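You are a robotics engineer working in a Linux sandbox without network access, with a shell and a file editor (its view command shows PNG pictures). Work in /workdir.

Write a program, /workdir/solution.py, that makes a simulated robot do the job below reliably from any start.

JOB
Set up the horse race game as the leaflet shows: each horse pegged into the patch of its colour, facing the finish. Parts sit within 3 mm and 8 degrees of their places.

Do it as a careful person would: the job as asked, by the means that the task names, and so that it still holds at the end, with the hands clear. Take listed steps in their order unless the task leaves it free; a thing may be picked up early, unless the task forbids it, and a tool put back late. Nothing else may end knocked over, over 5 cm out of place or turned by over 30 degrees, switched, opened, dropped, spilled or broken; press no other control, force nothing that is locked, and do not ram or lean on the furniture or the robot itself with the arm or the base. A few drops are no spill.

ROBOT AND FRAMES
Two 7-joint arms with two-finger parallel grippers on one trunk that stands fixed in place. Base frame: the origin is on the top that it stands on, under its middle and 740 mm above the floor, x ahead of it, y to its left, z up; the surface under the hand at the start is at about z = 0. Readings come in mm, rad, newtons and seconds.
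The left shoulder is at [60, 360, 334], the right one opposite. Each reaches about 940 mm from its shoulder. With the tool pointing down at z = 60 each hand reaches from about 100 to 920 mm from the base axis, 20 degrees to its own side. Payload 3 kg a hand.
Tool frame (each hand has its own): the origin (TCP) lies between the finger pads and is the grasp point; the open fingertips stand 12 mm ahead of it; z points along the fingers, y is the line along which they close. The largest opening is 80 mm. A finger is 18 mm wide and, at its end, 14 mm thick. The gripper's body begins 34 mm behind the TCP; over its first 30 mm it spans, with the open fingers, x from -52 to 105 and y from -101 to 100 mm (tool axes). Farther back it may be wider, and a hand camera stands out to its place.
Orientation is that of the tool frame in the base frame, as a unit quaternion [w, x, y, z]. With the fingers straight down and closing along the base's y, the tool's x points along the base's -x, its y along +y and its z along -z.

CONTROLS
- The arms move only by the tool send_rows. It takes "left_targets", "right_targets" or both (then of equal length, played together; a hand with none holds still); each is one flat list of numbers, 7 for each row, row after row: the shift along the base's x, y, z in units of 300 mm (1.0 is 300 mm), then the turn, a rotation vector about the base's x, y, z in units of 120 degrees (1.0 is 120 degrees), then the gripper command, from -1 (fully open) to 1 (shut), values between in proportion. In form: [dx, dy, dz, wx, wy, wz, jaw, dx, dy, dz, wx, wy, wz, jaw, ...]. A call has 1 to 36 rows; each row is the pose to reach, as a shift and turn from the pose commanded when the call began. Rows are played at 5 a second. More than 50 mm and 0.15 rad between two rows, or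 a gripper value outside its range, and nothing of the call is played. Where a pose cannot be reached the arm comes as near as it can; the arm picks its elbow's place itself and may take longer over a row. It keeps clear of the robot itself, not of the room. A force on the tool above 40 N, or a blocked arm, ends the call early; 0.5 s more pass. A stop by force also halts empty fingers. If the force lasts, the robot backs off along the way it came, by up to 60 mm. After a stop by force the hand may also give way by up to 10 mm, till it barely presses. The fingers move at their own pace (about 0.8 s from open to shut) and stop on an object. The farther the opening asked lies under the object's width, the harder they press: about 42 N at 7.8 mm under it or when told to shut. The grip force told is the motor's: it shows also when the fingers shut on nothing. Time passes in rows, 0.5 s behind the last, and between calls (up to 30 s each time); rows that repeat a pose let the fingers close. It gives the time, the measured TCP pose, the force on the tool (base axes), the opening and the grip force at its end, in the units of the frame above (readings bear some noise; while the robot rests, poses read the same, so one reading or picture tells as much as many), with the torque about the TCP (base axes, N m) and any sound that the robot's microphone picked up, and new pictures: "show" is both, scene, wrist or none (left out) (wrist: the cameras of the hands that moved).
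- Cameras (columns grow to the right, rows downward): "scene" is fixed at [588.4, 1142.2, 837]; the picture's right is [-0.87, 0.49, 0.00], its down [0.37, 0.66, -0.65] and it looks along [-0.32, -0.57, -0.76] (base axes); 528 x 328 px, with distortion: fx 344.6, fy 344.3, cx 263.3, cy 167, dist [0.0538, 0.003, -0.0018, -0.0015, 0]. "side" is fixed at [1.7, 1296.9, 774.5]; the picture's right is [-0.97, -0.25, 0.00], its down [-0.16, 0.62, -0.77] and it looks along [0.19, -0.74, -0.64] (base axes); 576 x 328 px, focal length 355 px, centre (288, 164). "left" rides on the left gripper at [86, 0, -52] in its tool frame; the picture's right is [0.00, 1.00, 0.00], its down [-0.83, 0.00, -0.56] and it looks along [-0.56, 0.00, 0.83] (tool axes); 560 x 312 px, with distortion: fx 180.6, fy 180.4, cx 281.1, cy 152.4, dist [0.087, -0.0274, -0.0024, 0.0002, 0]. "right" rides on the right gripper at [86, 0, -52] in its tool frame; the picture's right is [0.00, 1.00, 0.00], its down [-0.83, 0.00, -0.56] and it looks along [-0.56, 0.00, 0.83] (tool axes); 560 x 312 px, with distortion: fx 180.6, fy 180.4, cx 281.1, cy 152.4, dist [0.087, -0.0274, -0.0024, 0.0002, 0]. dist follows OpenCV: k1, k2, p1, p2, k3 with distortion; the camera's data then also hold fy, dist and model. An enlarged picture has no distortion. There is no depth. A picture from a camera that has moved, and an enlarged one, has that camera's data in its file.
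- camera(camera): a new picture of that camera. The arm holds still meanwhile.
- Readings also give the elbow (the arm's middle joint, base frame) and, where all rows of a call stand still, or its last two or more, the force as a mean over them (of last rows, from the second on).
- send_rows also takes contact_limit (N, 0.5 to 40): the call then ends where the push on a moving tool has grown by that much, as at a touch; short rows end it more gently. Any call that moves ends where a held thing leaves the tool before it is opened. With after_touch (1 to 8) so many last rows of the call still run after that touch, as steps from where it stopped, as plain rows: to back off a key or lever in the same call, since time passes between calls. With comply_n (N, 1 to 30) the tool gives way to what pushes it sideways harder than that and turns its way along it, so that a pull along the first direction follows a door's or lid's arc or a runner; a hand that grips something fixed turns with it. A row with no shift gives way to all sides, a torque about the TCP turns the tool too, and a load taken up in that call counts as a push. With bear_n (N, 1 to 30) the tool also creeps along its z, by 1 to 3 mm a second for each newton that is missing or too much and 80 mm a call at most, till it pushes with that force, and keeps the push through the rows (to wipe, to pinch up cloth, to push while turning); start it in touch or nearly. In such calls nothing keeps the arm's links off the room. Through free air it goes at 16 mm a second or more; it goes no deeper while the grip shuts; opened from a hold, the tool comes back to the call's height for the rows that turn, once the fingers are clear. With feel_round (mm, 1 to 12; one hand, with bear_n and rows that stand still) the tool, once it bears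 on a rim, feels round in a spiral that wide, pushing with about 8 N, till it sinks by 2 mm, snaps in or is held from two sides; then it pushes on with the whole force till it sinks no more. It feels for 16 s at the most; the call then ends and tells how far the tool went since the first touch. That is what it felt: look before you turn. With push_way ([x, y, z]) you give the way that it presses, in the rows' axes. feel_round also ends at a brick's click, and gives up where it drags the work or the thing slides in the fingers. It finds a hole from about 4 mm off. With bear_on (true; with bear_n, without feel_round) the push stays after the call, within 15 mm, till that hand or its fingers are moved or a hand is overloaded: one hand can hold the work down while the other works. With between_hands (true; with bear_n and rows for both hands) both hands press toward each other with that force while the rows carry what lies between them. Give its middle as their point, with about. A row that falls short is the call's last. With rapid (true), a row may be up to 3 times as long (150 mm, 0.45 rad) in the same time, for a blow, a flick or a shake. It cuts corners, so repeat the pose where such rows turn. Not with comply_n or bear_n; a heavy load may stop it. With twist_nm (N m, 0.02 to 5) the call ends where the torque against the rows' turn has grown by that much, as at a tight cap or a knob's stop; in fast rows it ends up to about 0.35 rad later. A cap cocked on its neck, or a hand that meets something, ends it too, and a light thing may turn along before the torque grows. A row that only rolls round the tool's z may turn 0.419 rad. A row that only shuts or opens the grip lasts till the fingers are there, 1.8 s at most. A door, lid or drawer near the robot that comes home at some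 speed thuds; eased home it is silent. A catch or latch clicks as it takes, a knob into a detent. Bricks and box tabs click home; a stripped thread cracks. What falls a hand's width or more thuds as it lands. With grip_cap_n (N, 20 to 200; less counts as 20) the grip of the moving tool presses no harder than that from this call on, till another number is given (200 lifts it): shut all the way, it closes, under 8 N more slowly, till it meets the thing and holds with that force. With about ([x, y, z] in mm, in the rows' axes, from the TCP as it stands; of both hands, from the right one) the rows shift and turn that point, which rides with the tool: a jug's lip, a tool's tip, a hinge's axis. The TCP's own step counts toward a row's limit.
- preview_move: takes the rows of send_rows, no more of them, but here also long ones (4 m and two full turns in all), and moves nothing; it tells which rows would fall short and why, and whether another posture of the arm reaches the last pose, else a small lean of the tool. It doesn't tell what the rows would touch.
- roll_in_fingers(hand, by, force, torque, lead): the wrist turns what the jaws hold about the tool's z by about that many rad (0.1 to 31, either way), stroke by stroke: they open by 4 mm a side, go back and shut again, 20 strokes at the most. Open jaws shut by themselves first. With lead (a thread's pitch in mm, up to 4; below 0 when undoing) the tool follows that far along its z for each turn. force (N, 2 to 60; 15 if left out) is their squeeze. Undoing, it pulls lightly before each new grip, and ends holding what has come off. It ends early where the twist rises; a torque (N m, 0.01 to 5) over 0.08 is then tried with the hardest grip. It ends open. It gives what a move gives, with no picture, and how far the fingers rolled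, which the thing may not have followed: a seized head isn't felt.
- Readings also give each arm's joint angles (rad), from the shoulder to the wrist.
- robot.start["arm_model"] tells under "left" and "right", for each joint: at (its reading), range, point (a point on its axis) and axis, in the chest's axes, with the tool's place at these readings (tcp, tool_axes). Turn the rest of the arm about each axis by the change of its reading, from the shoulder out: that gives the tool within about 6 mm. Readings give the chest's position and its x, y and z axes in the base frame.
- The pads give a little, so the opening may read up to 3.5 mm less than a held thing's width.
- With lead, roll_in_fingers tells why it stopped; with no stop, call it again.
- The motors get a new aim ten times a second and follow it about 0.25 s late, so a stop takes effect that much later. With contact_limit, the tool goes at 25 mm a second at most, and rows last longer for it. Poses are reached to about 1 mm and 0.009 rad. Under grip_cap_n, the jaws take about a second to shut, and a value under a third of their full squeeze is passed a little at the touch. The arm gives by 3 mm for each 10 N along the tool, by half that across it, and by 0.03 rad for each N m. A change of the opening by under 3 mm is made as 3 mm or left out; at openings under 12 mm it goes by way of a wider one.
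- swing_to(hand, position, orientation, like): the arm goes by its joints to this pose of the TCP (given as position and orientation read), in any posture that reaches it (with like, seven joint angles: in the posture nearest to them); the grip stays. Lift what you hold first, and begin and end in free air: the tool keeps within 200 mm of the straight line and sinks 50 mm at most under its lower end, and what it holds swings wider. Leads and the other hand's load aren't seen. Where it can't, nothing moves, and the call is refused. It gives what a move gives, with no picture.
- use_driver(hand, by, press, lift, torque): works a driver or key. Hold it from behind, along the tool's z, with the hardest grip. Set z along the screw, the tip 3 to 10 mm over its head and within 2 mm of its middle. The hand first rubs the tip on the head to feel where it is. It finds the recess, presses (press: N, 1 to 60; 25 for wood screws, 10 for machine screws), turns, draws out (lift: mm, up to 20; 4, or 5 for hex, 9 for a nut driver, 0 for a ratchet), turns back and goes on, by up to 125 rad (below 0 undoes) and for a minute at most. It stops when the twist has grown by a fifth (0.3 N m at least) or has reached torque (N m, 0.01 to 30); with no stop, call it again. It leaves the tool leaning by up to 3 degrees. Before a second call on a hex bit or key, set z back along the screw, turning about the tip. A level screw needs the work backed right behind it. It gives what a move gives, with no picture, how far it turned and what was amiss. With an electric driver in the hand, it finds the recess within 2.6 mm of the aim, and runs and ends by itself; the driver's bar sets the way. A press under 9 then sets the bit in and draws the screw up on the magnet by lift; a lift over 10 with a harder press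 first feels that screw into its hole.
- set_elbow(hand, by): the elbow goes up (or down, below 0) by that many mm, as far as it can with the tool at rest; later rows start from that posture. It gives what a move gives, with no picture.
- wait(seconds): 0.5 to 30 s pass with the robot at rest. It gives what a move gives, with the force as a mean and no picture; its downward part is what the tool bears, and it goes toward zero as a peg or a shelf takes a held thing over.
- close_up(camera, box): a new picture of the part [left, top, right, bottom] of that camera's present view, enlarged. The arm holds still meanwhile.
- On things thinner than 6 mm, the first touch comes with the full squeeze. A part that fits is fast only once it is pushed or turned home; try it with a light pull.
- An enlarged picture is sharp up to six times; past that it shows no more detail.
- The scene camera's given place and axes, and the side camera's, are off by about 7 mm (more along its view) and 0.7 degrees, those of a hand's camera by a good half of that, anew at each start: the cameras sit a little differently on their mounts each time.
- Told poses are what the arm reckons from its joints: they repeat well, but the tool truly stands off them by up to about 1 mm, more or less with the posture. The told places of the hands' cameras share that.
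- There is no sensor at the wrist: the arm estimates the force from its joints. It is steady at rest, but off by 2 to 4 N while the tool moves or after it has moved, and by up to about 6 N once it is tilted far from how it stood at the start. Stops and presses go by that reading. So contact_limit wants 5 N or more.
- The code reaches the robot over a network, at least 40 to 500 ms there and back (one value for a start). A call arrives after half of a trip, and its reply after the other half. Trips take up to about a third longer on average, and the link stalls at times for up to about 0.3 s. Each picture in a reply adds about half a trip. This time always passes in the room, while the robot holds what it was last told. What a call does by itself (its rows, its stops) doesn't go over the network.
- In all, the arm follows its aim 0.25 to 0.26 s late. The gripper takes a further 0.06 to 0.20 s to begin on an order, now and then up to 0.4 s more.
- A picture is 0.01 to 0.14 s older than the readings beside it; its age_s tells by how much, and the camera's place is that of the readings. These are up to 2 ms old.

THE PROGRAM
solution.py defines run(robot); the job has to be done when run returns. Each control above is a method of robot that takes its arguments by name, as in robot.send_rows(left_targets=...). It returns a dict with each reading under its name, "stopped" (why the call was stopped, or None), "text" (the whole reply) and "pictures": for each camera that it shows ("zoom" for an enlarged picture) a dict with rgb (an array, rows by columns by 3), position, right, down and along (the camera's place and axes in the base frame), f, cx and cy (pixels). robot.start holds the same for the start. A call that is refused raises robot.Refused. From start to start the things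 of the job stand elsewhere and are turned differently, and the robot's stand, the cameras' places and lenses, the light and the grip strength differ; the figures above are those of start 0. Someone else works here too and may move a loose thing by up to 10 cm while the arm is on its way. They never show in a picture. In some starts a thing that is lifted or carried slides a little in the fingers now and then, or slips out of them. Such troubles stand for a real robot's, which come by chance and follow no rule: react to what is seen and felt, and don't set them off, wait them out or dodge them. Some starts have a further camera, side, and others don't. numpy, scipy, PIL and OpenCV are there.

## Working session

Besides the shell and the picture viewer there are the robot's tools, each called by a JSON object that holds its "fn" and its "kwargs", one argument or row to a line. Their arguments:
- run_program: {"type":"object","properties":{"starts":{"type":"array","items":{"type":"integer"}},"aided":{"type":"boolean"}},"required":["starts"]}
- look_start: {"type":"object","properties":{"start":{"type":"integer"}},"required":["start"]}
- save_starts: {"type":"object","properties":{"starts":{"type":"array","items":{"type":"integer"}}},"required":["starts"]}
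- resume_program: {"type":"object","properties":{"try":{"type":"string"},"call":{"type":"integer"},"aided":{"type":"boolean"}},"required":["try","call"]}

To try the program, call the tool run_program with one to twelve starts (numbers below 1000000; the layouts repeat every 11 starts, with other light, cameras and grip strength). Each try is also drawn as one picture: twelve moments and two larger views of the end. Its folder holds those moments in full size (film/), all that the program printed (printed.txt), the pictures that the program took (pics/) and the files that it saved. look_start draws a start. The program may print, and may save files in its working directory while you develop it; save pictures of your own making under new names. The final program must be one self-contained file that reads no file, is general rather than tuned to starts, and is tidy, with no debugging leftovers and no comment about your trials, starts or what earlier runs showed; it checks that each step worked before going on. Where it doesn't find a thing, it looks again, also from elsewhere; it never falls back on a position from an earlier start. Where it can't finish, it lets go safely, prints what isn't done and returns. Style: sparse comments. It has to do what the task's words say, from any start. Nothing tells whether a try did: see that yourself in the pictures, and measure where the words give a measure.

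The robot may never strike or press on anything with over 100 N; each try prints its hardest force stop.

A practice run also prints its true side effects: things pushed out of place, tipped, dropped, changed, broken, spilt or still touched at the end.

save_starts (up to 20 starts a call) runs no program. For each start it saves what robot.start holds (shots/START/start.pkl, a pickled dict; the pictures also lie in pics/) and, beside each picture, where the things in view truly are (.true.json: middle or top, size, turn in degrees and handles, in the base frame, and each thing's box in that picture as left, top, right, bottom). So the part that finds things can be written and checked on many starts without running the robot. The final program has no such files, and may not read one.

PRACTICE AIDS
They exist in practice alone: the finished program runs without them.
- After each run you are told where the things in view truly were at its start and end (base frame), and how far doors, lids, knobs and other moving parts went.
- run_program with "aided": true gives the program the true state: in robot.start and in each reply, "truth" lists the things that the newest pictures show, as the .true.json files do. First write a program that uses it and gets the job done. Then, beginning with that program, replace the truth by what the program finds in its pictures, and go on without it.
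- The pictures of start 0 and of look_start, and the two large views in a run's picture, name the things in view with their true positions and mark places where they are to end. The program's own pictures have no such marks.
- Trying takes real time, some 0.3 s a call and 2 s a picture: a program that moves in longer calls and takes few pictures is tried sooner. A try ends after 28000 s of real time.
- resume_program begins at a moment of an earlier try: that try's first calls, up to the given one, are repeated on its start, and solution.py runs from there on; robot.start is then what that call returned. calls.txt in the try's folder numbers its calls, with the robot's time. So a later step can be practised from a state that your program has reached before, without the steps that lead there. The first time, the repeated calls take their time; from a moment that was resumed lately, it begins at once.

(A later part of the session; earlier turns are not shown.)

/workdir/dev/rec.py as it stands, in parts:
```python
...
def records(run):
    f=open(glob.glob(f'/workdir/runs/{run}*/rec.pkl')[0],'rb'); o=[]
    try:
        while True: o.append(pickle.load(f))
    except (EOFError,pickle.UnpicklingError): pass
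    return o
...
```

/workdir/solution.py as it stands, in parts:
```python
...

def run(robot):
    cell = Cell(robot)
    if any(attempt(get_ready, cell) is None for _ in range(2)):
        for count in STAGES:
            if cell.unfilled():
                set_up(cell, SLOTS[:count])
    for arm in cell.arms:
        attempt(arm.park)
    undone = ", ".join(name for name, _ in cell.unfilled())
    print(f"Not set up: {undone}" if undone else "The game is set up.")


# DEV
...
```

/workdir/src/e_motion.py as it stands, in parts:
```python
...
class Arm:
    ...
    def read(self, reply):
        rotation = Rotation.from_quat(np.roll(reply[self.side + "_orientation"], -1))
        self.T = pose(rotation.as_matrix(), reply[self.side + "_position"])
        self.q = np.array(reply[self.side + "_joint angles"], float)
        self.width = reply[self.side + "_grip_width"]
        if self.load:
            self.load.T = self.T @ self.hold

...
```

```bash
cd /workdir; cat src/f_cell.py src/i_survey.py
```

```text
# ---------------------------------------------------------------- the table and what is on it

NEXT_GAME = 425


class Thing:
    def __init__(self, name, shape, colour):
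        self.name, self.shape, self.colour = name, shape, colour
        self.T, self.known, self.is_sure = None, False, True
        self.rivals, self.not_at, self.doubts, self.shoves = [], [], 0, 0
        self.colours = np.where(shape.colours == "own", colour, shape.colours)
        self.shades = sorted(set(self.colours) - {""})
        self.palette = np.where(self.colours == "", -1, np.searchsorted(self.shades, self.colours))

    @property
    def centre(self):
        return apply(self.T, self.shape.centre)

    def solids(self):
        return [] if self.T is None else [box.at(self.T) for box in self.shape.boxes]


class Cell:
    def __init__(self, robot):
        self.robot = robot
        self.arms = [Arm(self, side) for side in ("left", "right")]
        self.board, self.leaflet = Thing("board", BOARD, "wood"), Thing("leaflet", LEAFLET, "wood")
        self.blocks = [Thing("block", shape, "wood") for shape in BLOCKS]
        self.parts = ([Thing(f"{colour} horse", HORSE, colour) for colour in PATCHES]
                      + [Thing("fence", FENCE, "white") for _ in range(4)] + [Thing("cup", CUP, "gold")]
                      + [Thing("post", POST, "red") for _ in range(2)] + [Thing("beam", BEAM, "red")])
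        self.surveyed = self.heard_fall = False

    def call(self, control, **arguments):
        try:
            reply = getattr(self.robot, control)(**arguments)
        except self.robot.Refused as refusal:
            raise Refusal(f"{control} was refused") from refusal
        self.heard_fall |= "thud" in reply["text"]
        if "left_position" in reply:
            for arm in self.arms:
                arm.read(reply)
        return reply

    def bounds(self):
        """Room that the arms keep out of: the walls, the next game, and where nothing has been looked at."""
        wall = self.board.T[1, 3] + 1020 if self.board.known else max(510, self.robot.start["left_position"][1] + 140)
        out = [Box((715, -2000, 0), (900, 2000, 1200)), Box((-500, wall, 0), (900, 2000, 1200)),
               Box((-1200, -2000, -500), (-220, 2000, 170))]
        if self.board.T is None:
            return out + [Box((-100, -2000, 0), (800, 2000, 280))]
        x, y = self.board.T[:2, 3]
        out += [Box((440, -2000, 0), (900, y - 620, 285)), Box((160, -2000, 0), (900, y - 620, 130)),
                Box((160, -2000, 0), (900, y - 470, 35))]
        if self.leaflet.T is None:
            out.append(Box((x + 140, y - 300, 0), (900, y + 300, 275)))
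        return out if self.surveyed else out + [Box((-100, -2000, 0), (900, 2000, 115))]

    def low_air(self):
        """Layers that a swing leaves as soon as it can: over the whole table, and a thicker one over the next game."""
        layers = [Box((-100, -2000, -500), (900, 2000, 40))]
        return layers if self.board.T is None else layers + [Box((-100, -2000, -500), (900, self.board.T[1, 3] - NEXT_GAME, 150))]

    def floors(self):
        return [solid for thing in [self.board] + self.blocks for solid in thing.solids()]

    def fixtures(self):
        return self.bounds() + self.leaflet.solids()

    def part_solids(self, but=None):
        return [solid for part in self.parts if part is not but for solid in part.solids()]

    def solids(self, but=None):
        return [TABLE] + self.floors() + self.fixtures() + self.part_solids(but)

    def obstructions(self, part):
        return self.floors() + self.leaflet.solids()[:1] + self.part_solids(part)

    def holder(self, part):
        return next((arm for arm in self.arms if arm.load is part), None)

    def sits_in(self, part, name, slot):
        return part.name == name and part.known and not self.holder(part) and part.shape.offset(part.T, self.board.T @ slot) < 3

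    def is_seated(self, part):
        return any(self.sits_in(part, *step) for step in SLOTS)

    def loose(self):
        return [part for part in self.parts if part.known and not self.holder(part) and not self.is_seated(part)]

    def is_filled(self, name, slot):
        return any(self.sits_in(part, name, slot) for part in self.parts)

    def unfilled(self):
        return [(name, slot) for name, slot in SLOTS if not self.is_filled(name, slot)]

    def stands_on(self, part, floor):
        return part.T is not None and not self.holder(part) and floor.solids()[0].distance(part.centre * [1, 1, 0]) < 2

    def move_floor(self, floor, T):
        """Sets the pose of the board or a block, and takes along what stands on it."""
        if floor.T is not None:
            T = max(T @ floor.shape.symmetries, key=lambda option: option[:3, 0] @ floor.T[:3, 0])
            for part in self.parts:
                if self.stands_on(part, floor):
                    part.T = T @ inv(floor.T) @ part.T
        floor.T, floor.known = T, True

    def photograph(self, camera, lo, hi, zoom=None):
        """The part lo to hi of a camera's view, in one enlargement or, at a given zoom, pieced together from several."""
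        full = np.array(self.robot.start["pictures"][camera]["rgb"].shape[1::-1], float)
        lo, hi = np.clip(lo, 0, full - 20), np.clip(hi, 20, full)
        size = full / max(zoom or 1, min(6, (full / (hi - lo)).min()))
        counts = np.ceil((hi - lo - size - 1) / (size - 8)).clip(0).astype(int) + 1
        starts = [np.linspace(a, b - s, n) if n > 1 else [np.clip((a + b - s) / 2, 0, f - s)]
                  for a, b, s, n, f in zip(lo, hi, size, counts, full)]
        tiles = [self.call("close_up", camera=camera, box=[*corner.tolist(), *(corner + size).tolist()])["pictures"]["zoom"]
                 for corner in lattice(*starts)]
        if len(tiles) == 1:
            return tiles[0]
        f = tiles[0]["f"]
        corners = np.array([(np.array([[0, 0], full - 1]) - [t["cx"], t["cy"]]) * f / t["f"] for t in tiles])
        grid = corners.reshape(*counts, 2, 2)
        origin = np.array([grid[0, :, 0, 0].max(), grid[:, 0, 0, 1].max()])
        extent = np.array([grid[-1, :, 1, 0].min(), grid[:, -1, 1, 1].min()]) - origin
        canvas = np.zeros((int(extent[1]), int(extent[0]), 4), np.float32)
        for tile, corner in zip(tiles, corners[:, 0] - origin):
            layer = np.dstack([tile["rgb"], np.ones(tile["rgb"].shape[:2])]).astype(np.float32)
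            layer = cv2.warpAffine(layer, np.c_[np.eye(2) * f / tile["f"], corner], canvas.shape[1::-1])
            shared, filled = (layer[..., 3] > .999) & (canvas[..., 3] > .999), layer[..., 3] > .999
            if shared.sum() > 200:
                layer[..., :3] *= np.median((canvas[shared, :3] + 1) / (layer[shared, :3] + 1), 0)
            canvas[filled] = layer[filled]
        canvas = canvas[..., :3].clip(0, 255).astype(np.uint8)
        return dict(tiles[0], rgb=canvas, cx=-origin[0], cy=-origin[1])


# ---------------------------------------------------------------- looking round

Outlook = namedtuple("Outlook", "arm q cost shown")
SURE, BORNE_OUT, OUTLOOK_HEIGHT = .6, .42, 325
BOARD_DRIFT, SEAT_SLACK = 8, (2, 2, 1, .5, .5, 1)


def outlooks(cell, spots, earlier):
    """Postures high over the table, each with the spots that it shows well and from a side not yet taken."""
    lo, hi = spots.min(0), spots.max(0)
    more = max(0, 200 - (hi[1] - lo[1]) / 2)
    poses = np.array([shift(x, y, OUTLOOK_HEIGHT) @ turn("z", bearing) @ DOWNWARD @ turn("y", tilt) for x, y, bearing, tilt in
                      lattice((200, 330, 460), span(lo[1] - more, hi[1] + more, 130), np.arange(0, 360, 45), (0, -14))])
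    taken, found = [unit(view.eye - spots) * view.shows(spots)[:, None] for view in earlier], []
    for arm in cell.arms:
        q, cost = arm.best_postures(poses)
        easy = np.flatnonzero(cost < 4)
        for i in easy[arm.is_free(q[easy])] if len(easy) else ():
            camera = poses[i] @ CAMERA
            d, ray = apply(inv(camera), spots), camera[:3, 3] - spots
            shown = (np.abs(d[:, 0]) < .98 * d[:, 2]) & (d[:, 1] > -.66 * d[:, 2]) & (d[:, 1] < .12 * d[:, 2])
            shown &= dot(ray, ray) < 580 ** 2
            for side in taken:
                shown &= dot(side, unit(ray)) < .9
            shown[shown] = ~hidden(STAND + cell.leaflet.solids()[:1], spots[shown], camera[:3, 3])
            found.append(Outlook(arm, q[i], cost[i] + arm.reluctance, shown))
    return found


def tour(cell, spots, earlier=(), most=7):
    """Pictures from above that together show the spots."""
    options, wanted, views = outlooks(cell, spots, earlier), np.ones(len(spots), bool), []
    for _ in range(min(len(options), most + 12)):
        options.sort(key=lambda option: (option.shown & wanted).sum() / (8 + option.cost - option.arm.other.is_parked))
        arm, q, _, shown = options.pop()
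        new = spots[shown & wanted]
        if len(views) == most or len(new) <= len(spots) / 150:
            break
        if arm.other.park() and arm.go(q):
            views.append(arm.look(np.vstack(new[:, None] + lattice((-45, 45), (-45, 45), (-15, 40))), 3))
            wanted &= ~(shown & views[-1].shows(spots))
    return views


def spots_round(cell, centre, reach):
    """Places on the table, within reach of a centre along x and y, where a part may be."""
    lo, hi = np.maximum(centre[:2] - reach, [20, -2000]), np.minimum(centre[:2] + reach, [630, 2000])
    spots = lattice(span(lo[0], hi[0], 25), span(lo[1], hi[1], 25), (15,))
    return spots[(clearance(STAND, spots) > 20) & (clearance(cell.leaflet.solids(), spots) > 13)]


def table_spots(cell):
    return spots_round(cell, cell.board.centre + [0, 20, 0], np.array([400, 490]))


def glimpse_board(cell):
    """The likeliest pose of the board by the fixed cameras."""
    best = Find(0, None)
    for camera in sorted({"scene", "side"} & set(cell.robot.start["pictures"])):
        if best.score < SURE + .15:
            picture = cell.photograph(camera, np.zeros(2), np.full(2, 1000.))
            view = View(picture, colour_cast(picture["rgb"]), blockers=STAND + [solid for arm in cell.arms for solid in arm.body()])
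            best = max([best] + search(cell.board, [Plan(view, (0, -900), (750, 900), 4)], spots=4), key=lambda find: find.score)
    return best


def find_board(cell):
    """Finds the board with a hand's camera, first near where it is thought to be."""
    views = []
    for reach, most, enough in ((170, 1, .55), (260, 3, .5), (600, 5, .45)):
        centre = cell.board.centre
        views += tour(cell, spots_round(cell, centre, reach), views, most)
        plans = [Plan(view, (0, centre[1] - reach - 200), (750, centre[1] + reach + 200), 4) for view in views]
        for score, T in distinct(BOARD, search(cell.board, plans, blockers=cell.part_solids(), spots=4), 30, 2):
            if score < SURE:
                T, score = lock_on_board(max(plans, key=lambda plan: plan.worth(T[:3, 3], BOARD.size / 3)).view, T)
            if score > enough:
                return cell.move_floor(cell.board, levelled(T, BOARD_HEIGHT))
    raise Halt("the board was not found")


def confirm_board(cell, view):
    """Sets a picture right by the board in it, or finds the board anew if it isn't where it had been."""
    board, support = refine(BOARD, cell.board.T, [view], on_level(BOARD, cell.board.T), most=900, blockers=cell.part_solids())
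    if support > BORNE_OUT and BOARD.offset(board, cell.board.T) < BOARD_DRIFT:
        view.remount(inv(view.told) @ cell.board.T @ inv(board) @ view.T)
    else:
        find_board(cell)


def tool_pose_to_see(target, distance, elevation, bearing):
    """The tool pose that has the target a little above the middle of the picture."""
    return (shift(*target) @ turn("z", bearing) @ turn("y", elevation) @ shift(-distance)
            @ turn("y", -52) @ DOWNWARD @ shift(*-CAMERA[:3, 3]))


def align_camera(arm, count, give):
    """Learns how the hand's camera sits from pictures of the board, taken from several sides."""
    cell, views, taken = arm.cell, [], []
    near = np.clip(apply(inv(cell.board.T), arm.chain.shoulder)[0], -70, 70)
    distances, elevations, bearings = lattice((230, 290, 380), (38, 50, 65, 80), np.arange(0, 360, 20)).T
    arm.other.park()
    for along, across in ((1, 0), (.2, 0), (1, 30), (.6, -30))[:count]:
        target = apply(cell.board.T, np.array([near * along, across, 0]))
        q, cost = arm.best_postures(np.array([tool_pose_to_see(target, *way) for way in zip(distances, elevations, bearings)]))
        cost += 2 * (distances > 300) + 1.5 * (elevations < 45)
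        cost += sum(3 * np.cos(np.radians(bearings - old)).clip(0) ** 2 for old in taken)
        for i in np.argsort(cost)[:25]:
            if cost[i] < 10 and arm.is_free(q[i])[0] and arm.go(q[i]):
                taken.append(bearings[i])
                views.append(arm.look(target + lattice((-1, 1), (-1, 1), (0,)) * distances[i] / 4))
                break
    result = calibrate(views, cell.board.T, give)
    if result:
        arm.mount, cell.board.T = result
    return bool(result)


def is_doubtful(thing, plans, blockers):
    """Whether the pictures show the place of a thing well, but not the thing."""
    if max(plan.worth(thing.centre, thing.shape.size / 3) for plan in plans) < .6:
        return False
    find = judge(thing, thing.T, plans, blockers)
    return find.score < SURE - .1 or thing.shape.offset(find.T, thing.T) > 6


def check_seat(cell, part, seat, views):
    """Whether the pictures show the part down in this seat or standing on its rims; if so, its pose is noted."""
    shape, reach, blockers = part.shape, PEG_REACH[part.shape], cell.obstructions(part)
    shares = [view.shows(apply(seat, shape.skin[::20]), blockers).mean() for view in views]
    views = [view for view, share in zip(views, shares) if share > max(.15, .7 * max(shares))]
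    leans = [shift(z=PEG / 2) @ turn("y", np.degrees(np.arcsin(side * PEG / (2 * reach)))) for side in (1, -1) if reach]
    fits = [refine(shape, seat @ guess, views, SEAT_SLACK, seat, blockers=blockers) for guess in [EYE, shift(z=PEG)] + leans]
    T, support = max(fits, key=lambda fit: fit[1])
    down = right_way_up(shape, fits[0][0], views, blockers)
    if fits[0][1] > max(BORNE_OUT, support - .06) and shape.offset(down, seat) < 4 + shape.size / 100:
        part.T = seat
    elif support > BORNE_OUT + .05 * (1 + part.doubts):
        part.T = right_way_up(shape, T, views, blockers)
    else:
        return False
    part.rivals = []
    return True


def find_fixtures(cell, views):
    shares = [view.shows(apply(cell.board.T, BOARD.skin[::50])).mean() for view in views]
    if cell.surveyed and max(shares, default=0) > .35:
        confirm_board(cell, views[np.argmax(shares)])
    x, y = cell.board.centre[:2]
    if cell.leaflet.T is None:
        finds = search(cell.leaflet, [Plan(view, (x + 140, y - 400), (720, y + 400), 4) for view in views], spots=3)
        cell.leaflet.T = finds[0].T if finds and finds[0].score > .45 else None
    sheet = cell.leaflet.solids()[:1]
    blockers = sheet + cell.part_solids()
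    plans = [Plan(view, (-60, y - 520), (720, y + 600), 4, sheet, [cell.board]) for view in views]
    for block in cell.blocks:
        if not block.known or is_doubtful(block, plans, blockers):
            finds = search(block, plans, blockers=blockers, spots=3)
            if finds and finds[0].score > .45:
                cell.move_floor(block, finds[0].T)


def unclaimed(cell, part, finds):
    """Those finds that are not some known part, with less credit for unlikely ones, the best first."""
    taken, kept = [solid for other in cell.parts if other.known for solid in other.solids()], []
    for score, T in finds:
        refuted = any(np.linalg.norm(apply(T, part.shape.centre) - spot) < 15 for spot in part.not_at)
        on_rims = T[2, 2] > .99 and T[2, 3] > BLOCK_HEIGHT + PEG / 2
        outside = T[0, 3] > 675 or (T[1, 3] < cell.board.T[1, 3] - NEXT_GAME and part.shape is not BEAM)
        if (clearance(taken, apply(T, part.shape.skin[::7])) < .5).mean() < .15:
            kept.append(Find(score - .2 * refuted - .15 * outside - .04 * on_rims, T))
    return ranked(kept)


def tumbled_finds(part, seeds, plans, floors, blockers):
    poses = [find.T for seed in distinct(part.shape, seeds, part.shape.size, 2)
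             for find in tumble(part, apply(seed.T, part.shape.centre), plans, floors)]
    return [Find(score - .1, T) for score, T in (judge(part, T, plans, blockers, 12) for T in poses)]


def take_stock(cell, views, wanted=None):
    """Checks what is known against the pictures, and searches them for whatever is missing; less will do for a wanted part."""
    if not views:
        return
    find_fixtures(cell, views)
    y, floors, sheet = cell.board.centre[1], cell.floors(), cell.leaflet.solids()[:1]
    known, searched = [cell.board], {}
    plans = [Plan(view, (-60, y - 560), (720, y + 620), 2, sheet, known) for view in views]
    for part in cell.parts:
        if part.known and not cell.holder(part) and not cell.is_seated(part):
            part.known = not is_doubtful(part, plans, floors + sheet)
    for name, slot in cell.unfilled() if cell.surveyed else ():
        seat, lost = cell.board.T @ slot, [part for part in cell.parts if part.name == name and not part.known]
        if lost and not any(part.known and part.shape.offset(part.T, seat) < 15 for part in cell.parts):
            nearest = min(lost, key=lambda part: 100 if part.T is None else part.shape.offset(part.T, seat))
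            nearest.known = check_seat(cell, nearest, seat, views)
    known += [part for part in cell.parts if part.known]
    for part in [part for part in cell.parts[::-1] if not part.known]:
        if part.name not in searched:
            spots = {FENCE: 20, POST: 8}.get(part.shape, 10 if part.colour == "black" else 4)
            searched[part.name] = search(part, plans, floors, floors + sheet, spots)
        finds = unclaimed(cell, part, searched[part.name])
        if cell.surveyed and finds and finds[0].score < .9:
            finds = ranked(finds + unclaimed(cell, part, tumbled_finds(part, finds, plans, floors, floors + sheet)))
        if finds and finds[0].score > SURE - .13 * (part is wanted):
            near = [find for find in finds if find.score > finds[0].score - .15 and part.shape.offset(find.T, finds[0].T) < 70]
            part.T, *part.rivals = [find.T for find in distinct(part.shape, near, 6, 4)]
            part.known, part.is_sure = True, finds[0].score > SURE
            known.append(part)


def hunt(cell, part, views=()):
    """Looks for a part, first from two sides round its last place, then all over the table and from other sides."""
    last, rounds = part.T, [[table_spots(cell)]] * 2
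    if last is not None:
        rounds.insert(0, [spots_round(cell, part.centre, reach) for reach in (125, 90)])
        for post in cell.parts if part.shape is BEAM else ():
            if post.shape is POST and cell.is_seated(post) and np.linalg.norm((post.centre - part.centre)[:2]) < 200:
                post.known = False
    part.T, part.known = None, False
    for left, regions in zip(range(len(rounds))[::-1], rounds):
        for spots in regions:
            views = [*tour(cell, spots, views), *views]
        take_stock(cell, views, None if left else part)
        if part.known:
            return
        if last is not None:
            part.not_at.append(apply(last, part.shape.centre))
    raise Lost(f"the {part.name} was not found")


def get_ready(cell):
    """Finds the board, learns the hands' cameras and surveys the table."""
    glimpse = glimpse_board(cell)
    for arm in cell.arms:
        if arm.T[2, 3] < OUTLOOK_HEIGHT:
            arm.rise(OUTLOOK_HEIGHT + 10 - arm.T[2, 3])
    for arm in cell.arms:
        arm.choose_rest()
        arm.park()
    if glimpse.score < SURE:
        glimpse = max(glimpse, glimpse_board(cell), key=lambda find: find.score)
    if glimpse.T is None:
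        raise Halt("the board was not found")
    cell.board.T = glimpse.T
    for _ in range(3):
        find_board(cell)
        for arm in cell.arms:
            arm.choose_rest()
        near, far = sorted(cell.arms, key=lambda arm: abs(arm.chain.shoulder[1] - cell.board.centre[1]))
        if align_camera(near, 4, 30):
            break
    else:
        raise Halt("the board could not be measured")
    far.reluctance = 0 if align_camera(far, 3, .5) else 4
    views = []
    for _ in range(2):
        if cell.leaflet.T is None or not all(thing.known for thing in cell.blocks + cell.parts):
            views += tour(cell, table_spots(cell), views)
            take_stock(cell, views)
    cell.surveyed = True
```

```bash
cd /workdir; cat src/h_planning.py; cat dev/st.py
```

```text
# ---------------------------------------------------------------- choosing grips

# A hold is the part's pose in the tool frame; a station is where and how an arm takes or leaves the part.
Hold = namedtuple("Hold", "T width cost")
Station = namedtuple("Station", "cost arm hold T q opening closing")
Meeting = namedtuple("Meeting", "giver giving taker taking hold T")
RISE, BACK_OFF, HANDOVER_COST = 60, 55, 5
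AJAR, PUSH_GAP = 15, 6
BEHIND, ON_TOP = Hold(EYE, 0, 0), Hold(EYE, 0, 0)

# Closing axis, middle of the gripped spot, width there and a cost.
GRIP_SPOTS = {
    HORSE: [(s * axis, *rest) for s in (1, -1) for axis, *rest in (
        (Y_AXIS, (0, 0, 22), 10, 0), (Y_AXIS, (-10, 0, 23), 10, .5), (Y_AXIS, (10, 0, 24), 10, .4), (Y_AXIS, (17, 0, 31), 10, 1.5),
        (X_AXIS, (0, 0, 25), 62, 1.5), (X_AXIS, (0, 0, -1), 50, .5), (Z_AXIS, (-3, 0, 15), 30.5, 1.5))],
    FENCE: [(Y_AXIS, (x, 0, z), width, cost + (z - 19) / 20) for z in (19, 25)
            for x, width, cost in ((0, 10, .1), (-24, 8, 0), (24, 8, 0), (-48, 10, 1.5), (48, 10, 1.5))]
    + [(Z_AXIS, (0, 0, 15), 30, .5), (Z_AXIS, (-30, 0, 18.5), 20, .3), (Z_AXIS, (30, 0, 18.5), 20, .3)],
    CUP: [(Y_AXIS, (0, 0, 32), 25.6, 0), (Y_AXIS, (0, 0, 2), 22, .5)],
    POST: [(Y_AXIS, (0, 0, z), 14, cost) for z, cost in ((18, .5), (32, .2), (46, 0), (57, 0), (67, .3))],
    BEAM: [(axis, (x, 0, z), width, abs(x) / 100) for axis, z, width in ((Y_AXIS, 14, 16), (Z_AXIS, 13, 26))
           for x in (-75, -55, -30, 0, 30, 55, 75)]}
# Roll and yaw by which the hand may be askew to the part, from square on to bold.
SKEWS = [[(0, 0)], list(lattice((0, -4, 4, -8, 8), (0,))),
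         [*lattice((0, -8, 8, -16, 16), (0, -15, 15, -30, 30)), *lattice((-25, 25, -35, 35), (0,))]]


def is_watchable(shape, hold):
    """Whether the hand's camera can tell how far along a held beam is, by its lettering or an end."""
    d = apply(inv(CAMERA) @ hold, np.array([(x, 0, shape.hi[2]) for x in (shape.lo[0], shape.hi[0])]))
    return shape is not BEAM or abs(hold[1, 2]) > .9 or (np.abs(d[:, 1]) < .72 * d[:, 2]).any()


def is_end_on(shape, hold):
    """Whether the hand's camera looks along a held post, which hides how it leans."""
    return shape is POST and abs(unit(hold[:3, 3] - CAMERA[:3, 3]) @ hold[:3, 2]) > .95


@functools.cache
def holds_of(shape):
    holds = []
    for axis, centre, width, cost in GRIP_SPOTS[shape]:
        tools = np.array([frame(axis, np.roll(np.abs(axis), 1), centre) @ turn("y", a) @ shift(z=-depth)
                          for a, depth in lattice(np.arange(0, 360, 15), (0, 4.5, 8.5) + (13,) * bool(axis[2]))])
        X = apply(inv(tools), shape.skin[::3])
        free = np.minimum(clearance(PALM, X, 5) - 3.5, clearance(fingers(width + 1), X, 1)).min(1) > 0
        holds += [Hold(inv(T), width, cost + (np.linalg.norm(T[:3, 3] - centre) / 8) ** 2) for T in tools[free]]
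    return [hold._replace(cost=hold.cost + 2 * is_end_on(shape, hold.T)) for hold in holds if is_watchable(shape, hold.T)]


def crowding(gap, least):
    return np.where(gap < least, np.inf, 2 * (1 - np.minimum(gap, 9) / 9) ** 2)


def hand_cost(cell, part, tools, opening):
    """A cost for each tool pose that grows as the hand nears anything but the part."""
    X = apply(tools, hand_points(opening))
    others = [apply(other.T, other.shape.hull) for other in cell.parts if other is not part and other.T is not None]
    others = np.vstack(others + [np.zeros((0, 3))])
    others = others[np.linalg.norm(others - tools[:, :3, 3].mean(0), axis=1) < 240]
    return (crowding(clearance([TABLE] + cell.floors(), X, 9).min(1), 1.2) / 2
            + crowding(clearance(cell.fixtures(), X, 9).min(1), 1.5)
            + crowding(clearance(PALM + fingers(opening), apply(inv(tools), others), 9).min(1, initial=9), 1.5))


def askew(tools, pivots, roll, yaw):
    axes = unit(np.cross(tools[:, :3, 1], Z_AXIS))
    turns = Rotation.from_rotvec(np.radians(yaw) * Z_AXIS) * Rotation.from_rotvec(np.radians(roll) * axes)
    out = tools.copy()
    out[:, :3, :3], out[:, :3, 3] = turns.as_matrix() @ tools[:, :3, :3], pivots + turns.apply(tools[:, :3, 3] - pivots)
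    return out


def approaches(cell, part, T, holds, skews, placing):
    """The free tool poses from above for the part at T: rows of cost, hold number, pose and opening."""
    square = T @ part.shape.symmetries[:, None] @ inv(np.array([hold.T for hold in holds]))
    slant = np.abs(square[..., 2, 1])
    turns, which = np.nonzero((square[..., 2, 2] < -.45) & (slant < np.clip(slant.min(0) + .05, .2, .2 if placing else .72)))
    square, found = square[turns, which], []
    widths = np.array([hold.width for hold in holds])[which]
    for roll, yaw in skews if len(square) else ():
        tools = askew(square, (T if placing else square)[..., :3, 3], roll, yaw)
        cost = abs(roll) / (3 if placing else 5) + abs(yaw) / 8 + 3 * (1 + tools[:, 2, 2])
        cost += placing * 10 * (tools[:, 2, 2] + .68).clip(0) + 8 * (np.abs(square[:, 2, 1]) - .2).clip(0)
        wanted = apply(tools, hand_points(10, fine=False))[..., 2].min(1) > 1
        for width, (spare, price) in itertools.product(set(widths), ((7, 0),) if placing else ((14, 0), (7, .8))):
            rows = np.flatnonzero(wanted & (widths == width))
            opening = min(80, width + spare + .6 * abs(yaw) + .3 * abs(roll) * (not placing))
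            if len(rows) and (roll or yaw) and not placing:
                rows = rows[clearance(PALM + fingers(opening), apply(inv(tools[rows]) @ T, part.shape.skin[::5]), 3).min(1) > 2]
            for i, near in zip(rows, hand_cost(cell, part, tools[rows], opening)) if len(rows) else ():
                wanted[i] = near > .8
                if near < np.inf:
                    found.append((cost[i] + near + price, which[i], tools[i], opening))
    return found


def stations(cell, part, found, holds, arms, closing=EYE):
    """For each arm and hold the best of the approaches, the cheapest first. Closing is a move that has to follow."""
    best, tools = {}, np.array([row[2] for row in found])
    for arm in arms if found else ():
        q, strain = arm.free_postures(closing @ tools, shift(z=RISE) @ tools, cell.solids(part), arm.other.berth(arm.other.rest))
        totals = strain + arm.reluctance + [row[0] + HANDOVER_COST * (closing is not EYE) for row in found]
        for i in np.argsort(totals)[:np.isfinite(totals).sum()]:
            _, number, tool, opening = found[i]
            best.setdefault((arm, number), Station(totals[i], arm, holds[number], tool, q[i], opening, closing))
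    return sorted(best.values(), key=lambda station: station.cost + station.hold.cost)


def takings(cell, part, holds, boldness):
    pegged = clearance(cell.floors(), apply(part.T, part.shape.hull)).min() < -5
    skews = SKEWS[min(boldness, 2 - pegged) * (not part.shape.is_round)]
    return stations(cell, part, approaches(cell, part, part.T, holds, skews, False), holds, cell.arms)


def hinged_leavings(cell, fence, goal, holds, arms, end):
    """Ways to set a fence ajar, with the peg at one end in its hole, and then to push its other end home."""
    reach = end * PEG_REACH[FENCE]
    yaw = end * AJAR * np.sign((inv(cell.board.T) @ goal)[1, 3])
    T = goal @ shift(reach) @ turn("z", yaw) @ shift(z=3) @ turn("y", end * 4.2) @ shift(-reach)
    if clearance(cell.part_solids(fence), apply(T, FENCE.hull)).min() < 3:
        return []
    free, home = (apply(place, np.array([-1.1 * reach, 0, 25])) * [1, 1, 0] for place in (T, goal))
    closing = shift(*home) @ turn("z", yaw / 2) @ shift(*-free)
    found = [(cost, number, tool, opening) for cost, number, tool, opening in approaches(cell, fence, T, holds, SKEWS[0], True)
             if np.linalg.norm((tool[:3, 3] - free)[:2]) < 9 and hand_cost(cell, fence, closing @ tool[None], opening + 6) < np.inf]
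    return stations(cell, fence, found, holds, arms, closing)


def leavings(cell, part, goal, holds, arms, boldness):
    strays = [solid for other in cell.loose() if other is not part for solid in other.solids()]
    if clearance(strays, apply(goal, part.shape.skin[::5])).min() < 2:
        return []
    skews = SKEWS[min(boldness, 1) * (not part.shape.is_round)]
    found = stations(cell, part, approaches(cell, part, goal, holds, skews, True), holds, arms)
    if part.shape is FENCE and boldness and not any(station.cost < HANDOVER_COST + 2 for station in found):
        found += [station for end in (1, -1) for station in hinged_leavings(cell, part, goal, holds, arms, end)]
    return sorted(found, key=lambda station: station.cost + station.hold.cost)


def sharing_costs(shape, first, seconds):
    """How well each second hold goes with the first: costs, and the second's tool pose in the first's frame."""
    tools = first.T @ shape.symmetries[::1 + shape.is_round, None] @ inv(np.array([hold.T for hold in seconds]))
    mine, gap = PALM + fingers(first.width + 10), np.zeros(tools.shape[:2])
    apart = np.linalg.norm(tools[..., :3, 3] - 150 * tools[..., :3, 2] + 150 * Z_AXIS, axis=-1) > 150
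    for width in {hold.width for hold in seconds}:
        rows = np.array([hold.width == width for hold in seconds]) & apart
        gap[rows] = clearance(mine, apply(tools[rows], hand_points(width + 14, fine=False)), 15).min(1, initial=15)
    cost = 1.5 * crowding(gap * .6, 2.5) + .6 * np.abs(tools[..., 2, 2] + .2)
    return cost.min(0), tools[cost.argmin(0), np.arange(len(seconds))]


def meeting(cell, part, giver, first, second, relative):
    """Postures in which the giver, with the first hold, can pass the part on, or None."""
    taker = giver.other
    sweeps = [relative @ shift(z=-back) for back in (0, 15, 35)] + [shift(z=back) @ relative for back in (15, 35)]
    if clearance(PALM + fingers(first.width + 10), apply(np.array(sweeps), hand_points(second.width + 14))).min() < 3.5:
        return None
    wrists = np.array([-200 * Z_AXIS, apply(relative, -200 * Z_AXIS)])
    across = unit(wrists[1] - wrists[0]) * np.sign(taker.chain.shoulder[1])
    middle = relative[:3, 3] / 2
    up = wrists.mean(0) - middle + [1, .1, 0]
    local = inv(frame(across, unit(up - (up @ across) * across), middle))
    board = cell.board.T[1, 3]
    sideways = np.linspace(0, .8 * board, 2 + int(abs(board) / 150))
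    places = lattice((300, 390, 480), sideways, (190, 260, 340), (-35, 0, 35), (0, 35, 70))
    tools = np.array([shift(x, y, z) @ turn("z", yaw) @ turn("y", -pitch) @ local for x, y, z, yaw, pitch in places])
    solids = cell.solids(part)
    giving, cost = giver.free_postures(tools, tools @ shift(z=-BACK_OFF), solids, [])
    taking, strain = taker.free_postures(tools @ relative, tools @ relative @ shift(z=-BACK_OFF), solids, [])
    cost = .5 * (cost + strain) + (places[:, 2] - 190) / 200 + np.abs(places[:, 1] - board) / 500
    laden = np.vstack([hand_points(first.width + 10, fine=False), apply(first.T, part.shape.hull)])
    for i in np.argsort(cost)[:min(40, np.isfinite(cost).sum())]:
        sides = (giver, giving[i], laden, taking[i]), (taker, taking[i], hand_points(second.width + 14, fine=False), giving[i])
        if all(arm.room(q, points, solids + STAND + arm.other.links(opposite)[:WRIST + 2])[0] > 22
               for arm, q, points, opposite in sides):
            return Meeting(giver, giving[i], taker, taking[i], second, relative)
    return None


def relays(cell, part, starts, ends):
    """Ways from a start to an end by one or two hand-overs: their costs, ends and hand-overs, the cheapest first."""
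    shape, holds, ways = part.shape, holds_of(part.shape), []
    for start in starts[:30]:
        others = [end for end in ends if end.arm is not start.arm][:60]
        for end, cost, relative in zip(others, *sharing_costs(shape, start.hold, [end.hold for end in others])) if others else ():
            ways.append((HANDOVER_COST + cost + end.hold.cost, start, end, [(start.arm, start.hold, end.hold, relative)]))
    if min((way[0] + way[1].cost + way[2].cost for way in ways), default=np.inf) > 3.2 * HANDOVER_COST:
        prices = np.array([hold.cost for hold in holds])
        for arm in cell.arms:
            firsts, lasts = ([(s, *sharing_costs(shape, s.hold, holds)) for s in [s for s in side if s.arm is arm][:10]]
                             for side in (starts, ends))
            for (start, there, outward), (end, back, inward) in itertools.product(firsts, lasts):
                i = np.argmin(there + back + prices)
                steps = [(arm, start.hold, holds[i], outward[i]), (arm.other, holds[i], end.hold, inv(inward[i]))]
                ways.append((2 * HANDOVER_COST + there[i] + back[i] + prices[i] + end.hold.cost, start, end, steps))
    ways = [(cost + start.cost + start.hold.cost + end.cost, start, end, steps) for cost, start, end, steps in ways]
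    return sorted((way for way in ways if way[0] < np.inf), key=lambda way: way[0])


def plan(cell, part, goal):
    """The cheapest way to bring the part to its goal: its cost and the stations and meetings on it, none if there is no way."""
    holds, holder, best = holds_of(part.shape), cell.holder(part), (np.inf, [])
    for boldness, enough in enumerate((7, 30, 0)):
        if holder:
            starts = [Station(0, holder, holder.held(), None, None, None, None)]
            ends = leavings(cell, part, goal, [starts[0].hold], [holder], boldness)
        else:
            starts, ends = takings(cell, part, holds, boldness), []
        if not ends or ends[0].cost > 2 * HANDOVER_COST:
            ends += leavings(cell, part, goal, holds, cell.arms, boldness)
        direct = [(start.cost + start.hold.cost + end.cost, [start, end]) for start in starts for end in ends
                  if start.arm is end.arm and start.hold is end.hold]
        best = min(direct + [best], key=lambda way: way[0])
        for cost, start, end, steps in relays(cell, part, starts, ends)[:12] if boldness and best[0] > 2 * HANDOVER_COST else ():
            meetings = [meeting(cell, part, *step) for step in steps] if cost < best[0] else [None]
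            if all(meetings):
                best = cost, [start, *meetings, end]
        if best[0] < enough:
            break
    return best


def hindrance(cell, part, goal, spot):
    """The seated part, if any, that has to come out again before this one can be gripped and set in."""
    def has_way_without(group):
        homes = [other.T for other in group]
        for other in group:
            other.T = shift(z=-500) @ other.T
        has_way = takings(cell, part, holds, 1) and leavings(cell, part, goal, holds, cell.arms, 1)
        for other, home in zip(group, homes):
            other.T = home
        return has_way

    holds = holds_of(part.shape)
    gaps = {other: clearance(other.solids(), spot, 200) for other in cell.parts if cell.is_seated(other)}
    near = sorted((other for other in gaps if gaps[other] < 150), key=gaps.get)[:4]
    beam = [other for other in gaps if other.shape is BEAM]
    groups = [[], beam] + [[other] for other in near] + [near[:count] for count in range(2, len(near) + 1)]
    for group in groups if near else ():
        group = list(dict.fromkeys(beam + group)) if group else []
        if has_way_without(group):
            return group[:1]
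    return []


def slides(cell, part):
    """Level shifts by which the part can be pushed over what it lies on, the shortest first."""
    X, floors, found = apply(part.T, part.shape.hull), cell.floors(), []
    limits = [(solid, min(solid.distance(X).min() - 3, 1)) for solid in cell.solids(part)[1:] + STAND]
    for bearing in np.radians(heading(cell.board.T[:3, 0]) + np.arange(0, 360, 2.5)):
        steps = np.arange(0, 400, 8)[:, None] * [np.cos(bearing), np.sin(bearing), 0]
        feet = (part.centre + steps) * [1, 1, 0] + Z_AXIS
        free = ((clearance(floors, feet) < 0) | (clearance(floors, feet[0]) > 0)) & (feet[:, 0] >= min(feet[0, 0], 60))
        for solid, least in limits:
            free &= clearance([solid], X + steps[:, None], 2).min(1) > least
        found += list(steps[np.logical_and.accumulate(free)][3:])
    return sorted(found, key=np.linalg.norm)


def tips_at(spot, yaw, tilt):
    """The tool pose that has the lowest edge of the shut fingers at a spot."""
    return shift(*spot) @ turn("z", yaw) @ DOWNWARD @ turn("y", tilt) @ shift(9 * np.sign(tilt), 0, -12)


def touches(cell, part, tools, costs, hold):
    """The stations for those poses of the shut fingers that are free, the cheapest first."""
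    costs = costs + hand_cost(cell, part, np.array(tools), 0) if tools else np.zeros(0)
    found = [(costs[i], i, tools[i], 0) for i in np.flatnonzero(costs < np.inf)]
    return stations(cell, part, found, [hold] * len(tools), cell.arms)


def pushes(cell, part, way):
    """The ways to set the shut fingers down behind the part so as to push it this way."""
    track = shift(*part.centre[:2]) @ turn("z", heading(way))
    X, tools, costs = apply(inv(track) @ part.T, part.shape.skin[::3]), [], []
    for aside, level, yaw, tilt in lattice((0, -14, 14), (3, 13, BOARD_HEIGHT + 3), np.arange(0, 360, 15), np.arange(-60, 61, 15)):
        T = tips_at((0, aside, level), yaw, tilt)
        low = apply(T, hand_points(0))
        low = low[low[:, 2] < max(X[:, 2].max(), level) + 3]
        ahead = X[(X[:, 1] > low[:, 1].min() - 4) & (X[:, 1] < low[:, 1].max() + 4) & (X[:, 2] > level + 1)]
        if len(ahead) > 5:
            tools.append(track @ shift(ahead[:, 0].min() - low[:, 0].max() - PUSH_GAP) @ T)
            costs.append(abs(aside) / 4 + level / 20 + abs(tilt) / 30 + 1.5 * abs(np.sin(np.radians(2 * yaw))))
    return touches(cell, part, tools, costs, BEHIND)


def drags(cell, part):
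    """The ways to set the shut fingers on top of a part that lies flat, so as to draw it along."""
    X, spots = apply(part.T, part.shape.skin), []
    top = X[(part.shape.normals @ part.T[2, :3] > .95) & (X[:, 2] > X[:, 2].max() - 5) & (np.ptp(X[:, 2]) < 28)]
    breadth = (np.linalg.norm(top[:, None] - top, axis=-1) < 7).sum(1)
    for i in np.argsort(-breadth):
        if breadth[i] > breadth.max() / 2 and all(np.linalg.norm(top[i] - spot) > max(11, part.shape.size / 9) for spot in spots):
            spots.append(top[i])
    ways = list(itertools.product(spots, range(0, 360, 15), (0, -10, 10, -20, 20, -30, 30, -45, 45)))
    costs = [np.linalg.norm(spot - part.centre) / 20 + abs(tilt) / 30 + 4 * part.shape.is_round for spot, _, tilt in ways]
    return touches(cell, part, [tips_at(*way) for way in ways], costs, ON_TOP)


def clear_share(cell, part, push, step):
    """How much of this shift the pushing arm can make while it stays clear."""
    arm, shares, hand = push.arm, span(0, 1, 15 / np.linalg.norm(step)), hand_points(0, fine=False)
    tools, track = np.array([shift(*share * step) @ push.T for share in shares]), [push.q]
    tops, robot = [push.q], arm.other.berth(arm.other.rest)
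    for T in tools[np.logical_and.accumulate(hand_cost(cell, part, tools, 0) < np.inf)][1:]:
        q = arm.nearest_posture(T, track[-1])
        above = None if q is None else arm.moved(q, RISE)
        if above is None or arm.travel(q, track[-1]) > .6 or arm.chain.slack(np.array([q, above])).min() < .08:
            break
        track.append(q)
        tops.append(above)
    gaps = np.min([arm.room(track, hand[:0], cell.solids(part)), arm.room(track, hand, robot), arm.room(tops, hand, robot)], 0)
    return shares[:len(track)][np.logical_and.accumulate(gaps > 2)].max(initial=0)


def shoving(cell, part):
    """How to push or draw a part that can't be gripped to where it can, or at least has more room; or None."""
    home, goals, best, from_above = part.T, [], (np.inf, None), drags(cell, part)
    lengthwise = heading(home[:3, (part.shape.hi - part.shape.lo).argmax()])
    for step in slides(cell, part):
        length = np.linalg.norm(step)
        if all(length / 40 < price + 12 and np.linalg.norm(step - other) > 20 + length / 8 for price, other in goals):
            part.T = shift(*step) @ home
            grips = [grip.cost + grip.hold.cost for grip in takings(cell, part, holds_of(part.shape), 0)]
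            room = clearance(cell.leaflet.solids() + KEEP_OFF, part.centre, 130)
            room += clearance(cell.part_solids(part), part.centre, 50)
            slant = abs(np.sin(2 * np.radians(heading(step) - lengthwise)))
            goals.append((length / 40 + min(grips + [40 - room / 8]) + 3 - room / 60 + 3 * slant, step))
    part.T = home
    for price, step in sorted(goals, key=lambda goal: goal[0])[:40]:
        step = step + PUSH_GAP * unit(step)
        for push in from_above[:30] + pushes(cell, part, step)[:30] if price + 1 < best[0] else ():
            share = clear_share(cell, part, push, step) if price + push.cost < best[0] else 0
            cost = price + push.cost + (share < 1) * (16 - 12 * share)
            if share * np.linalg.norm(step) > 20 + PUSH_GAP and cost < best[0]:
                best = cost, push._replace(closing=shift(*share * step))
    return best[1]
exec(open('/workdir/dev/rec.py').read())
np.set_printoptions(precision=1,suppress=True,linewidth=220)
exec(open('/workdir/dev/wrap.py').read().split('_K=')[0].replace('# DEV',''))
class Snap:
    def __init__(s,run):
        s.dir=glob.glob(f'/workdir/runs/{run}')[0]; s.start=pickle.load(open(s.dir+'/rec.pkl','rb')); f=open(s.dir+'/snap.pkl','rb'); s.pics={}; s.steps=[]
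        try:
            while True:
                e=pickle.load(f)
                if e[0]=='view': s.pics[e[1]]=e[2:]
                else: s.steps.append(e)
        except (EOFError,pickle.UnpicklingError): pass
    def cell(s,st):
        c=Cell(Fake(s.start)); c.surveyed=st['surveyed']; c.truth=st['truth']; c.n=st['n']
        for t,(T,k,na) in zip([c.board,c.leaflet]+c.blocks+c.parts,st['things']): t.T,t.known,t.not_at=T,k,list(na)
        for a,d in zip(c.arms,st['arms']):
            a.__dict__.update(d); a.barred=list(a.barred); a.load=None if d['load'] is None else c.parts[d['load']]
        return c
    def view(s,key):
        p,cast,mount,bl=s.pics[key]; p=dict(p,rgb=cv2.imdecode(np.frombuffer(p['rgb'],np.uint8),1))
        v=View(p,cast,mount,[Box(-b[2],b[2],b[1]) if b[0]=='box' else Ball(b[1],b[2]) for b in bl]); v.raw=p['rgb']; return v
    def at(s,kind,n,i=0):
        e=[e for e in s.steps if e[0]==kind and e[1]['n']>=n][i]; c=s.cell(e[1])
        return (c,e[2],e[3]) if kind=='advance' else (c,[s.view(k) for k in e[2]])
```

```bash
cd /workdir; cat dev/rec.py; cat > /tmp/l.py <<'E'
exec(open('/workdir/dev/st.py').read())
R=records('048_start1439')
for n in range(280,384):
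    name,k,r=R[n]
    if name in('close_up','preview_move'): continue
    if isinstance(r,str): print(n,name,'REFUSED'); continue
    sd=k.get('hand') or ('left' if 'left_targets' in k else 'right')
    print(n,name,sd,round(r['t']),np.array(r[sd+'_position']),r[sd+'_grip_width'],r['stopped'],np.array(r[sd+'_elbow']))
E
python3 /tmp/l.py; sed -n 278,290p runs/048_start1439/calls.txt | cut -c1-200
```

```text
import sys,glob,json,time,pickle,os
ORDER='a_geometry b_shapes b2_models c_kinematics d_vision d2_matching g_finding e_motion f_cell h_planning i_survey j_job'.split()
LIBS=ORDER
exec(open('/workdir/dev/lib.py').read())
def records(run):
    f=open(glob.glob(f'/workdir/runs/{run}*/rec.pkl')[0],'rb'); o=[]
    try:
        while True: o.append(pickle.load(f))
    except (EOFError,pickle.UnpicklingError): pass
    return o
def decode(r):
    return dict(r,pictures={c:dict(p,rgb=cv2.imdecode(np.frombuffer(p['rgb'],np.uint8),1)) for c,p in r['pictures'].items()})
class Fake:
    Refused=Exception
    def __init__(s,start): s.start=start
281 send_rows left 509 [458.7 470.3  51.9] 7.2 stopped in row 7 (left hand): the force on the tool changed by as much as was asked; the commanded pose now lies on the row's line, as far along as the tool got [217.  409.2 616. ]
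283 send_rows left 511 [458.6 470.3  51.8] 15.2 None [217.  409.2 616. ]
284 send_rows left 513 [458.5 470.1 111.7] 15.2 None [158.2 387.9 644. ]
286 send_rows left 516 [458.4 470.1 111.9] 22.4 None [157.2 388.  644.1]
287 swing_to left 519 [362.6 242.7 198.9] 22.4 None [ 69.1 386.9 659. ]
288 swing_to left 521 [222.3 174.7 108.5] 22.4 None [100.1 274.  646. ]
291 send_rows left 525 [224.9 174.2  48.1] 22.4 None [111.  205.9 618. ]
292 send_rows left 526 [224.8 174.2  48.1] 8.0 None [110.1 206.  617.9]
293 send_rows left 528 [225.  174.3 108.1] 8.0 None [101.2 272.9 645.9]
295 swing_to left 531 [321.1 380.6 217.4] 8.0 None [ 85.  393.  657.9]
296 swing_to left 534 [223.4 615.6 110.7] 8.0 None [143.8 471.2 629. ]
299 send_rows left 538 [222.7 613.5  70.1] 8.0 None [173.1 493.  609.8]
301 send_rows left 540 [223.3 614.8  59.2] 8.0 stopped in row 5 (left hand): the force on the tool changed by as much as was asked; the commanded pose now lies on the row's line, as far along as the tool got [182.  499.1 602.9]
302 send_rows left 550 [222.  612.5  50. ] 8.0 stopped in row 2 (left hand): it sank and bears again, or is held from two sides; the commanded pose is now the measured one [185.9 503.1 599. ]
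304 send_rows left 552 [222.  612.5  50. ] 16.0 None [185.9 503.1 599. ]
305 send_rows left 554 [221.4 612.2 109.2] 16.0 None [142.  469.9 630.9]
307 send_rows left 557 [221.6 612.6 109.4] 22.0 None [142.  469.9 630.9]
308 swing_to left 560 [337.9 197.6 146.7] 22.0 None [145.  303.  644.3]
309 swing_to left 562 [267.8 175.5 108.9] 22.0 None [237.9 436.  597.1]
312 send_rows left 566 [270.2 176.2  49.3] 22.0 None [276.9 398.1 575. ]
313 send_rows left 568 [270.1 176.3  49.1] 7.6 None [276.9 398.1 575. ]
314 send_rows left 569 [270.7 176.6 108.8] 7.6 None [230.  426.9 605.1]
316 swing_to REFUSED
318 send_rows left 575 [367.7 427.6 229.1] 0.0 stopped in row 10 (left hand): the held thing left the tool; the commanded pose is now the measured one [ 96. 273. 647.]
319 swing_to left 578 [459.8 355.8 325.5] 0.0 None [ -1.3 315.9 651.9]
324 swing_to left 583 [330.2 355.3 325.4] 0.0 None [-146.   380.   586.9]
329 swing_to left 603 [ 59.8 775.  401.8] 0.0 None [ 52.  297.  654.1]
330 send_rows right 604 [  59.8 -774.8  401.7] 33.8 None [  50.1 -297.1  654.2]
331 swing_to right 610 [ 475.3 -360.   401.3] 33.8 None [  -3.1 -361.   654. ]
332 swing_to right 612 [592.9  48.9 359.5] 33.8 None [ 200.1 -272.9  616. ]
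333 swing_to right 614 [363.5 430.6 208.4] 33.8 None [215.9 -92.7 438.8]
334 swing_to right 615 [363.9 430.5  98.6] 33.8 None [221.2 -80.  381. ]
337 send_rows right 619 [364.2 431.3  38.2] 33.8 None [216.  -73.1 330. ]
338 send_rows right 621 [364.3 431.3  38.5] 19.4 None [216.  -73.1 330. ]
339 send_rows right 622 [364.5 431.4  98.7] 19.4 None [222.  -79.9 377.9]
341 send_rows left 629 [ 60.1 775.2 401.9] 22.0 None [ 52.  297.  654.1]
342 swing_to right 632 [346.3 420.3 432.2] 19.4 None [ 156.  -128.9  544.1]
343 swing_to right 634 [359.9 366.1 300.5] 19.4 None [ 112.2 -130.   559.9]
344 swing_to right 636 [360.7 366.2 190.5] 19.4 None [130. -92. 506.]
346 swing_to left 640 [441.3 430.3 223.9] 22.0 None [180.8 392.  636.1]
350 send_rows left 644 [419.4 392.8 189.4] 22.0 None [174.9 386.1 639.1]
351 send_rows left 645 [419.4 392.9 189.4] 7.6 None [174.1 386.  639. ]
352 send_rows right 646 [360.7 366.  190.3] 30.0 None [130.  -91.1 506. ]
353 send_rows right 649 [339.  328.1 223.5] 30.0 None [ 113.  -121.   549.9]
354 swing_to right 652 [577.6  -2.5 325. ] 30.0 None [ 145.1 -298.   642.9]
355 swing_to right 655 [ 475.  -359.8  401.2] 30.0 None [  -4.  -358.9  653.9]
356 swing_to right 659 [  60.4 -774.4  401.3] 30.0 None [  52.1 -297.   654.1]
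358 swing_to left 664 [215.4 483.7 110.7] 7.6 None [208.  209.  582.9]
361 send_rows left 668 [215.8 484.5  69.4] 7.6 None [230.1 263.  595.1]
363 send_rows left 671 [215.3 483.7  49.3] 7.6 stopped in row 7 (left hand): the force on the tool changed by as much as was asked; the commanded pose now lies on the row's line, as far along as the tool got [247.  284.1 591. ]
365 send_rows left 673 [215.6 484.2  49.3] 15.6 None [247.2 284.  590. ]
366 send_rows left 674 [214.7 484.2 109.3] 15.6 None [200.  217.  593.1]
368 swing_to left 679 [460.3 626.5 325.3] 15.6 None [ 88.1 357.9 658.9]
373 swing_to left 689 [ 59.9 775.2 401.4] 15.6 None [ 58.1 296.9 655.1]
374 send_rows right 690 [  60.8 -775.2  401.2] 39.1 None [  52.  -296.9  654. ]
375 swing_to right 693 [ 386.3 -707.7  414.2] 39.1 None [  63.8 -337.9  660. ]
376 swing_to right 694 [ 597.1 -398.1  419.5] 39.1 None [  97.9 -347.1  658.1]
377 swing_to right 696 [511.    9.2 272.9] 39.1 None [ 158.9 -309.1  641. ]
378 swing_to right 698 [118.8 229.2 212.7] 39.1 None [ 174.  -237.   613.9]
379 swing_to right 699 [119.3 229.2 102. ] 39.1 None [ 208.  -174.   557.9]
382 swing_to right 703 [129.3 172.1 218.9] 39.1 None [  84.1 -256.1  643. ]
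383 swing_to right 706 [429.9 -39.9 313. ] 39.1 None [  71.1 -335.1  658.9]
278 505.8 s send_rows
279 506.1 s close_up
280 508.9 s send_rows
281 509.2 s close_up
282 511.3 s send_rows
283 512.7 s send_rows
284 512.9 s close_up
285 515.8 s send_rows
286 518.7 s swing_to
287 521.2 s swing_to
288 521.4 s preview_move
289 521.6 s close_up
290 525.0 s send_rows
```

```bash
cd /workdir; cp solution.py /tmp/solution_keep.py; cat > /tmp/l.py <<'E'
exec(open('/workdir/dev/st.py').read())
R=records('048_start1439')
calls=[(n,R[n][0],R[n][1]) for n in range(287,381) if R[n][0] not in('close_up','preview_move') and not isinstance(R[n][2],str)]
src='CALLS='+repr(calls).replace('np.float64','float')+'''
def run(robot):
    cams=[c for c in ('scene','side')]
    def cup(r): return [(t['name'],t['centre'],t.get('tilt')) for t in r.get('truth',[]) if 'cup' in t['name']]
    for n,name,k in CALLS:
        try: r=getattr(robot,name)(**k)
        except robot.Refused as e:
            print(n,'refused'); continue
        sd=k.get('hand') or ('left' if 'left_targets' in k else 'right')
        q=robot.camera(camera='scene')
        print(n,name,sd,r[sd+'_position'],r[sd+'_grip_width'],r['stopped'],cup(q),'thud' in r['text'])
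'''
open('/workdir/solution.py','w').write(src)
E
python3 /tmp/l.py; wc solution.py; python3 -c "exec(open('/workdir/solution.py').read()); print(len(CALLS))"
```

```text
   11  1271 20175 solution.py
55
```

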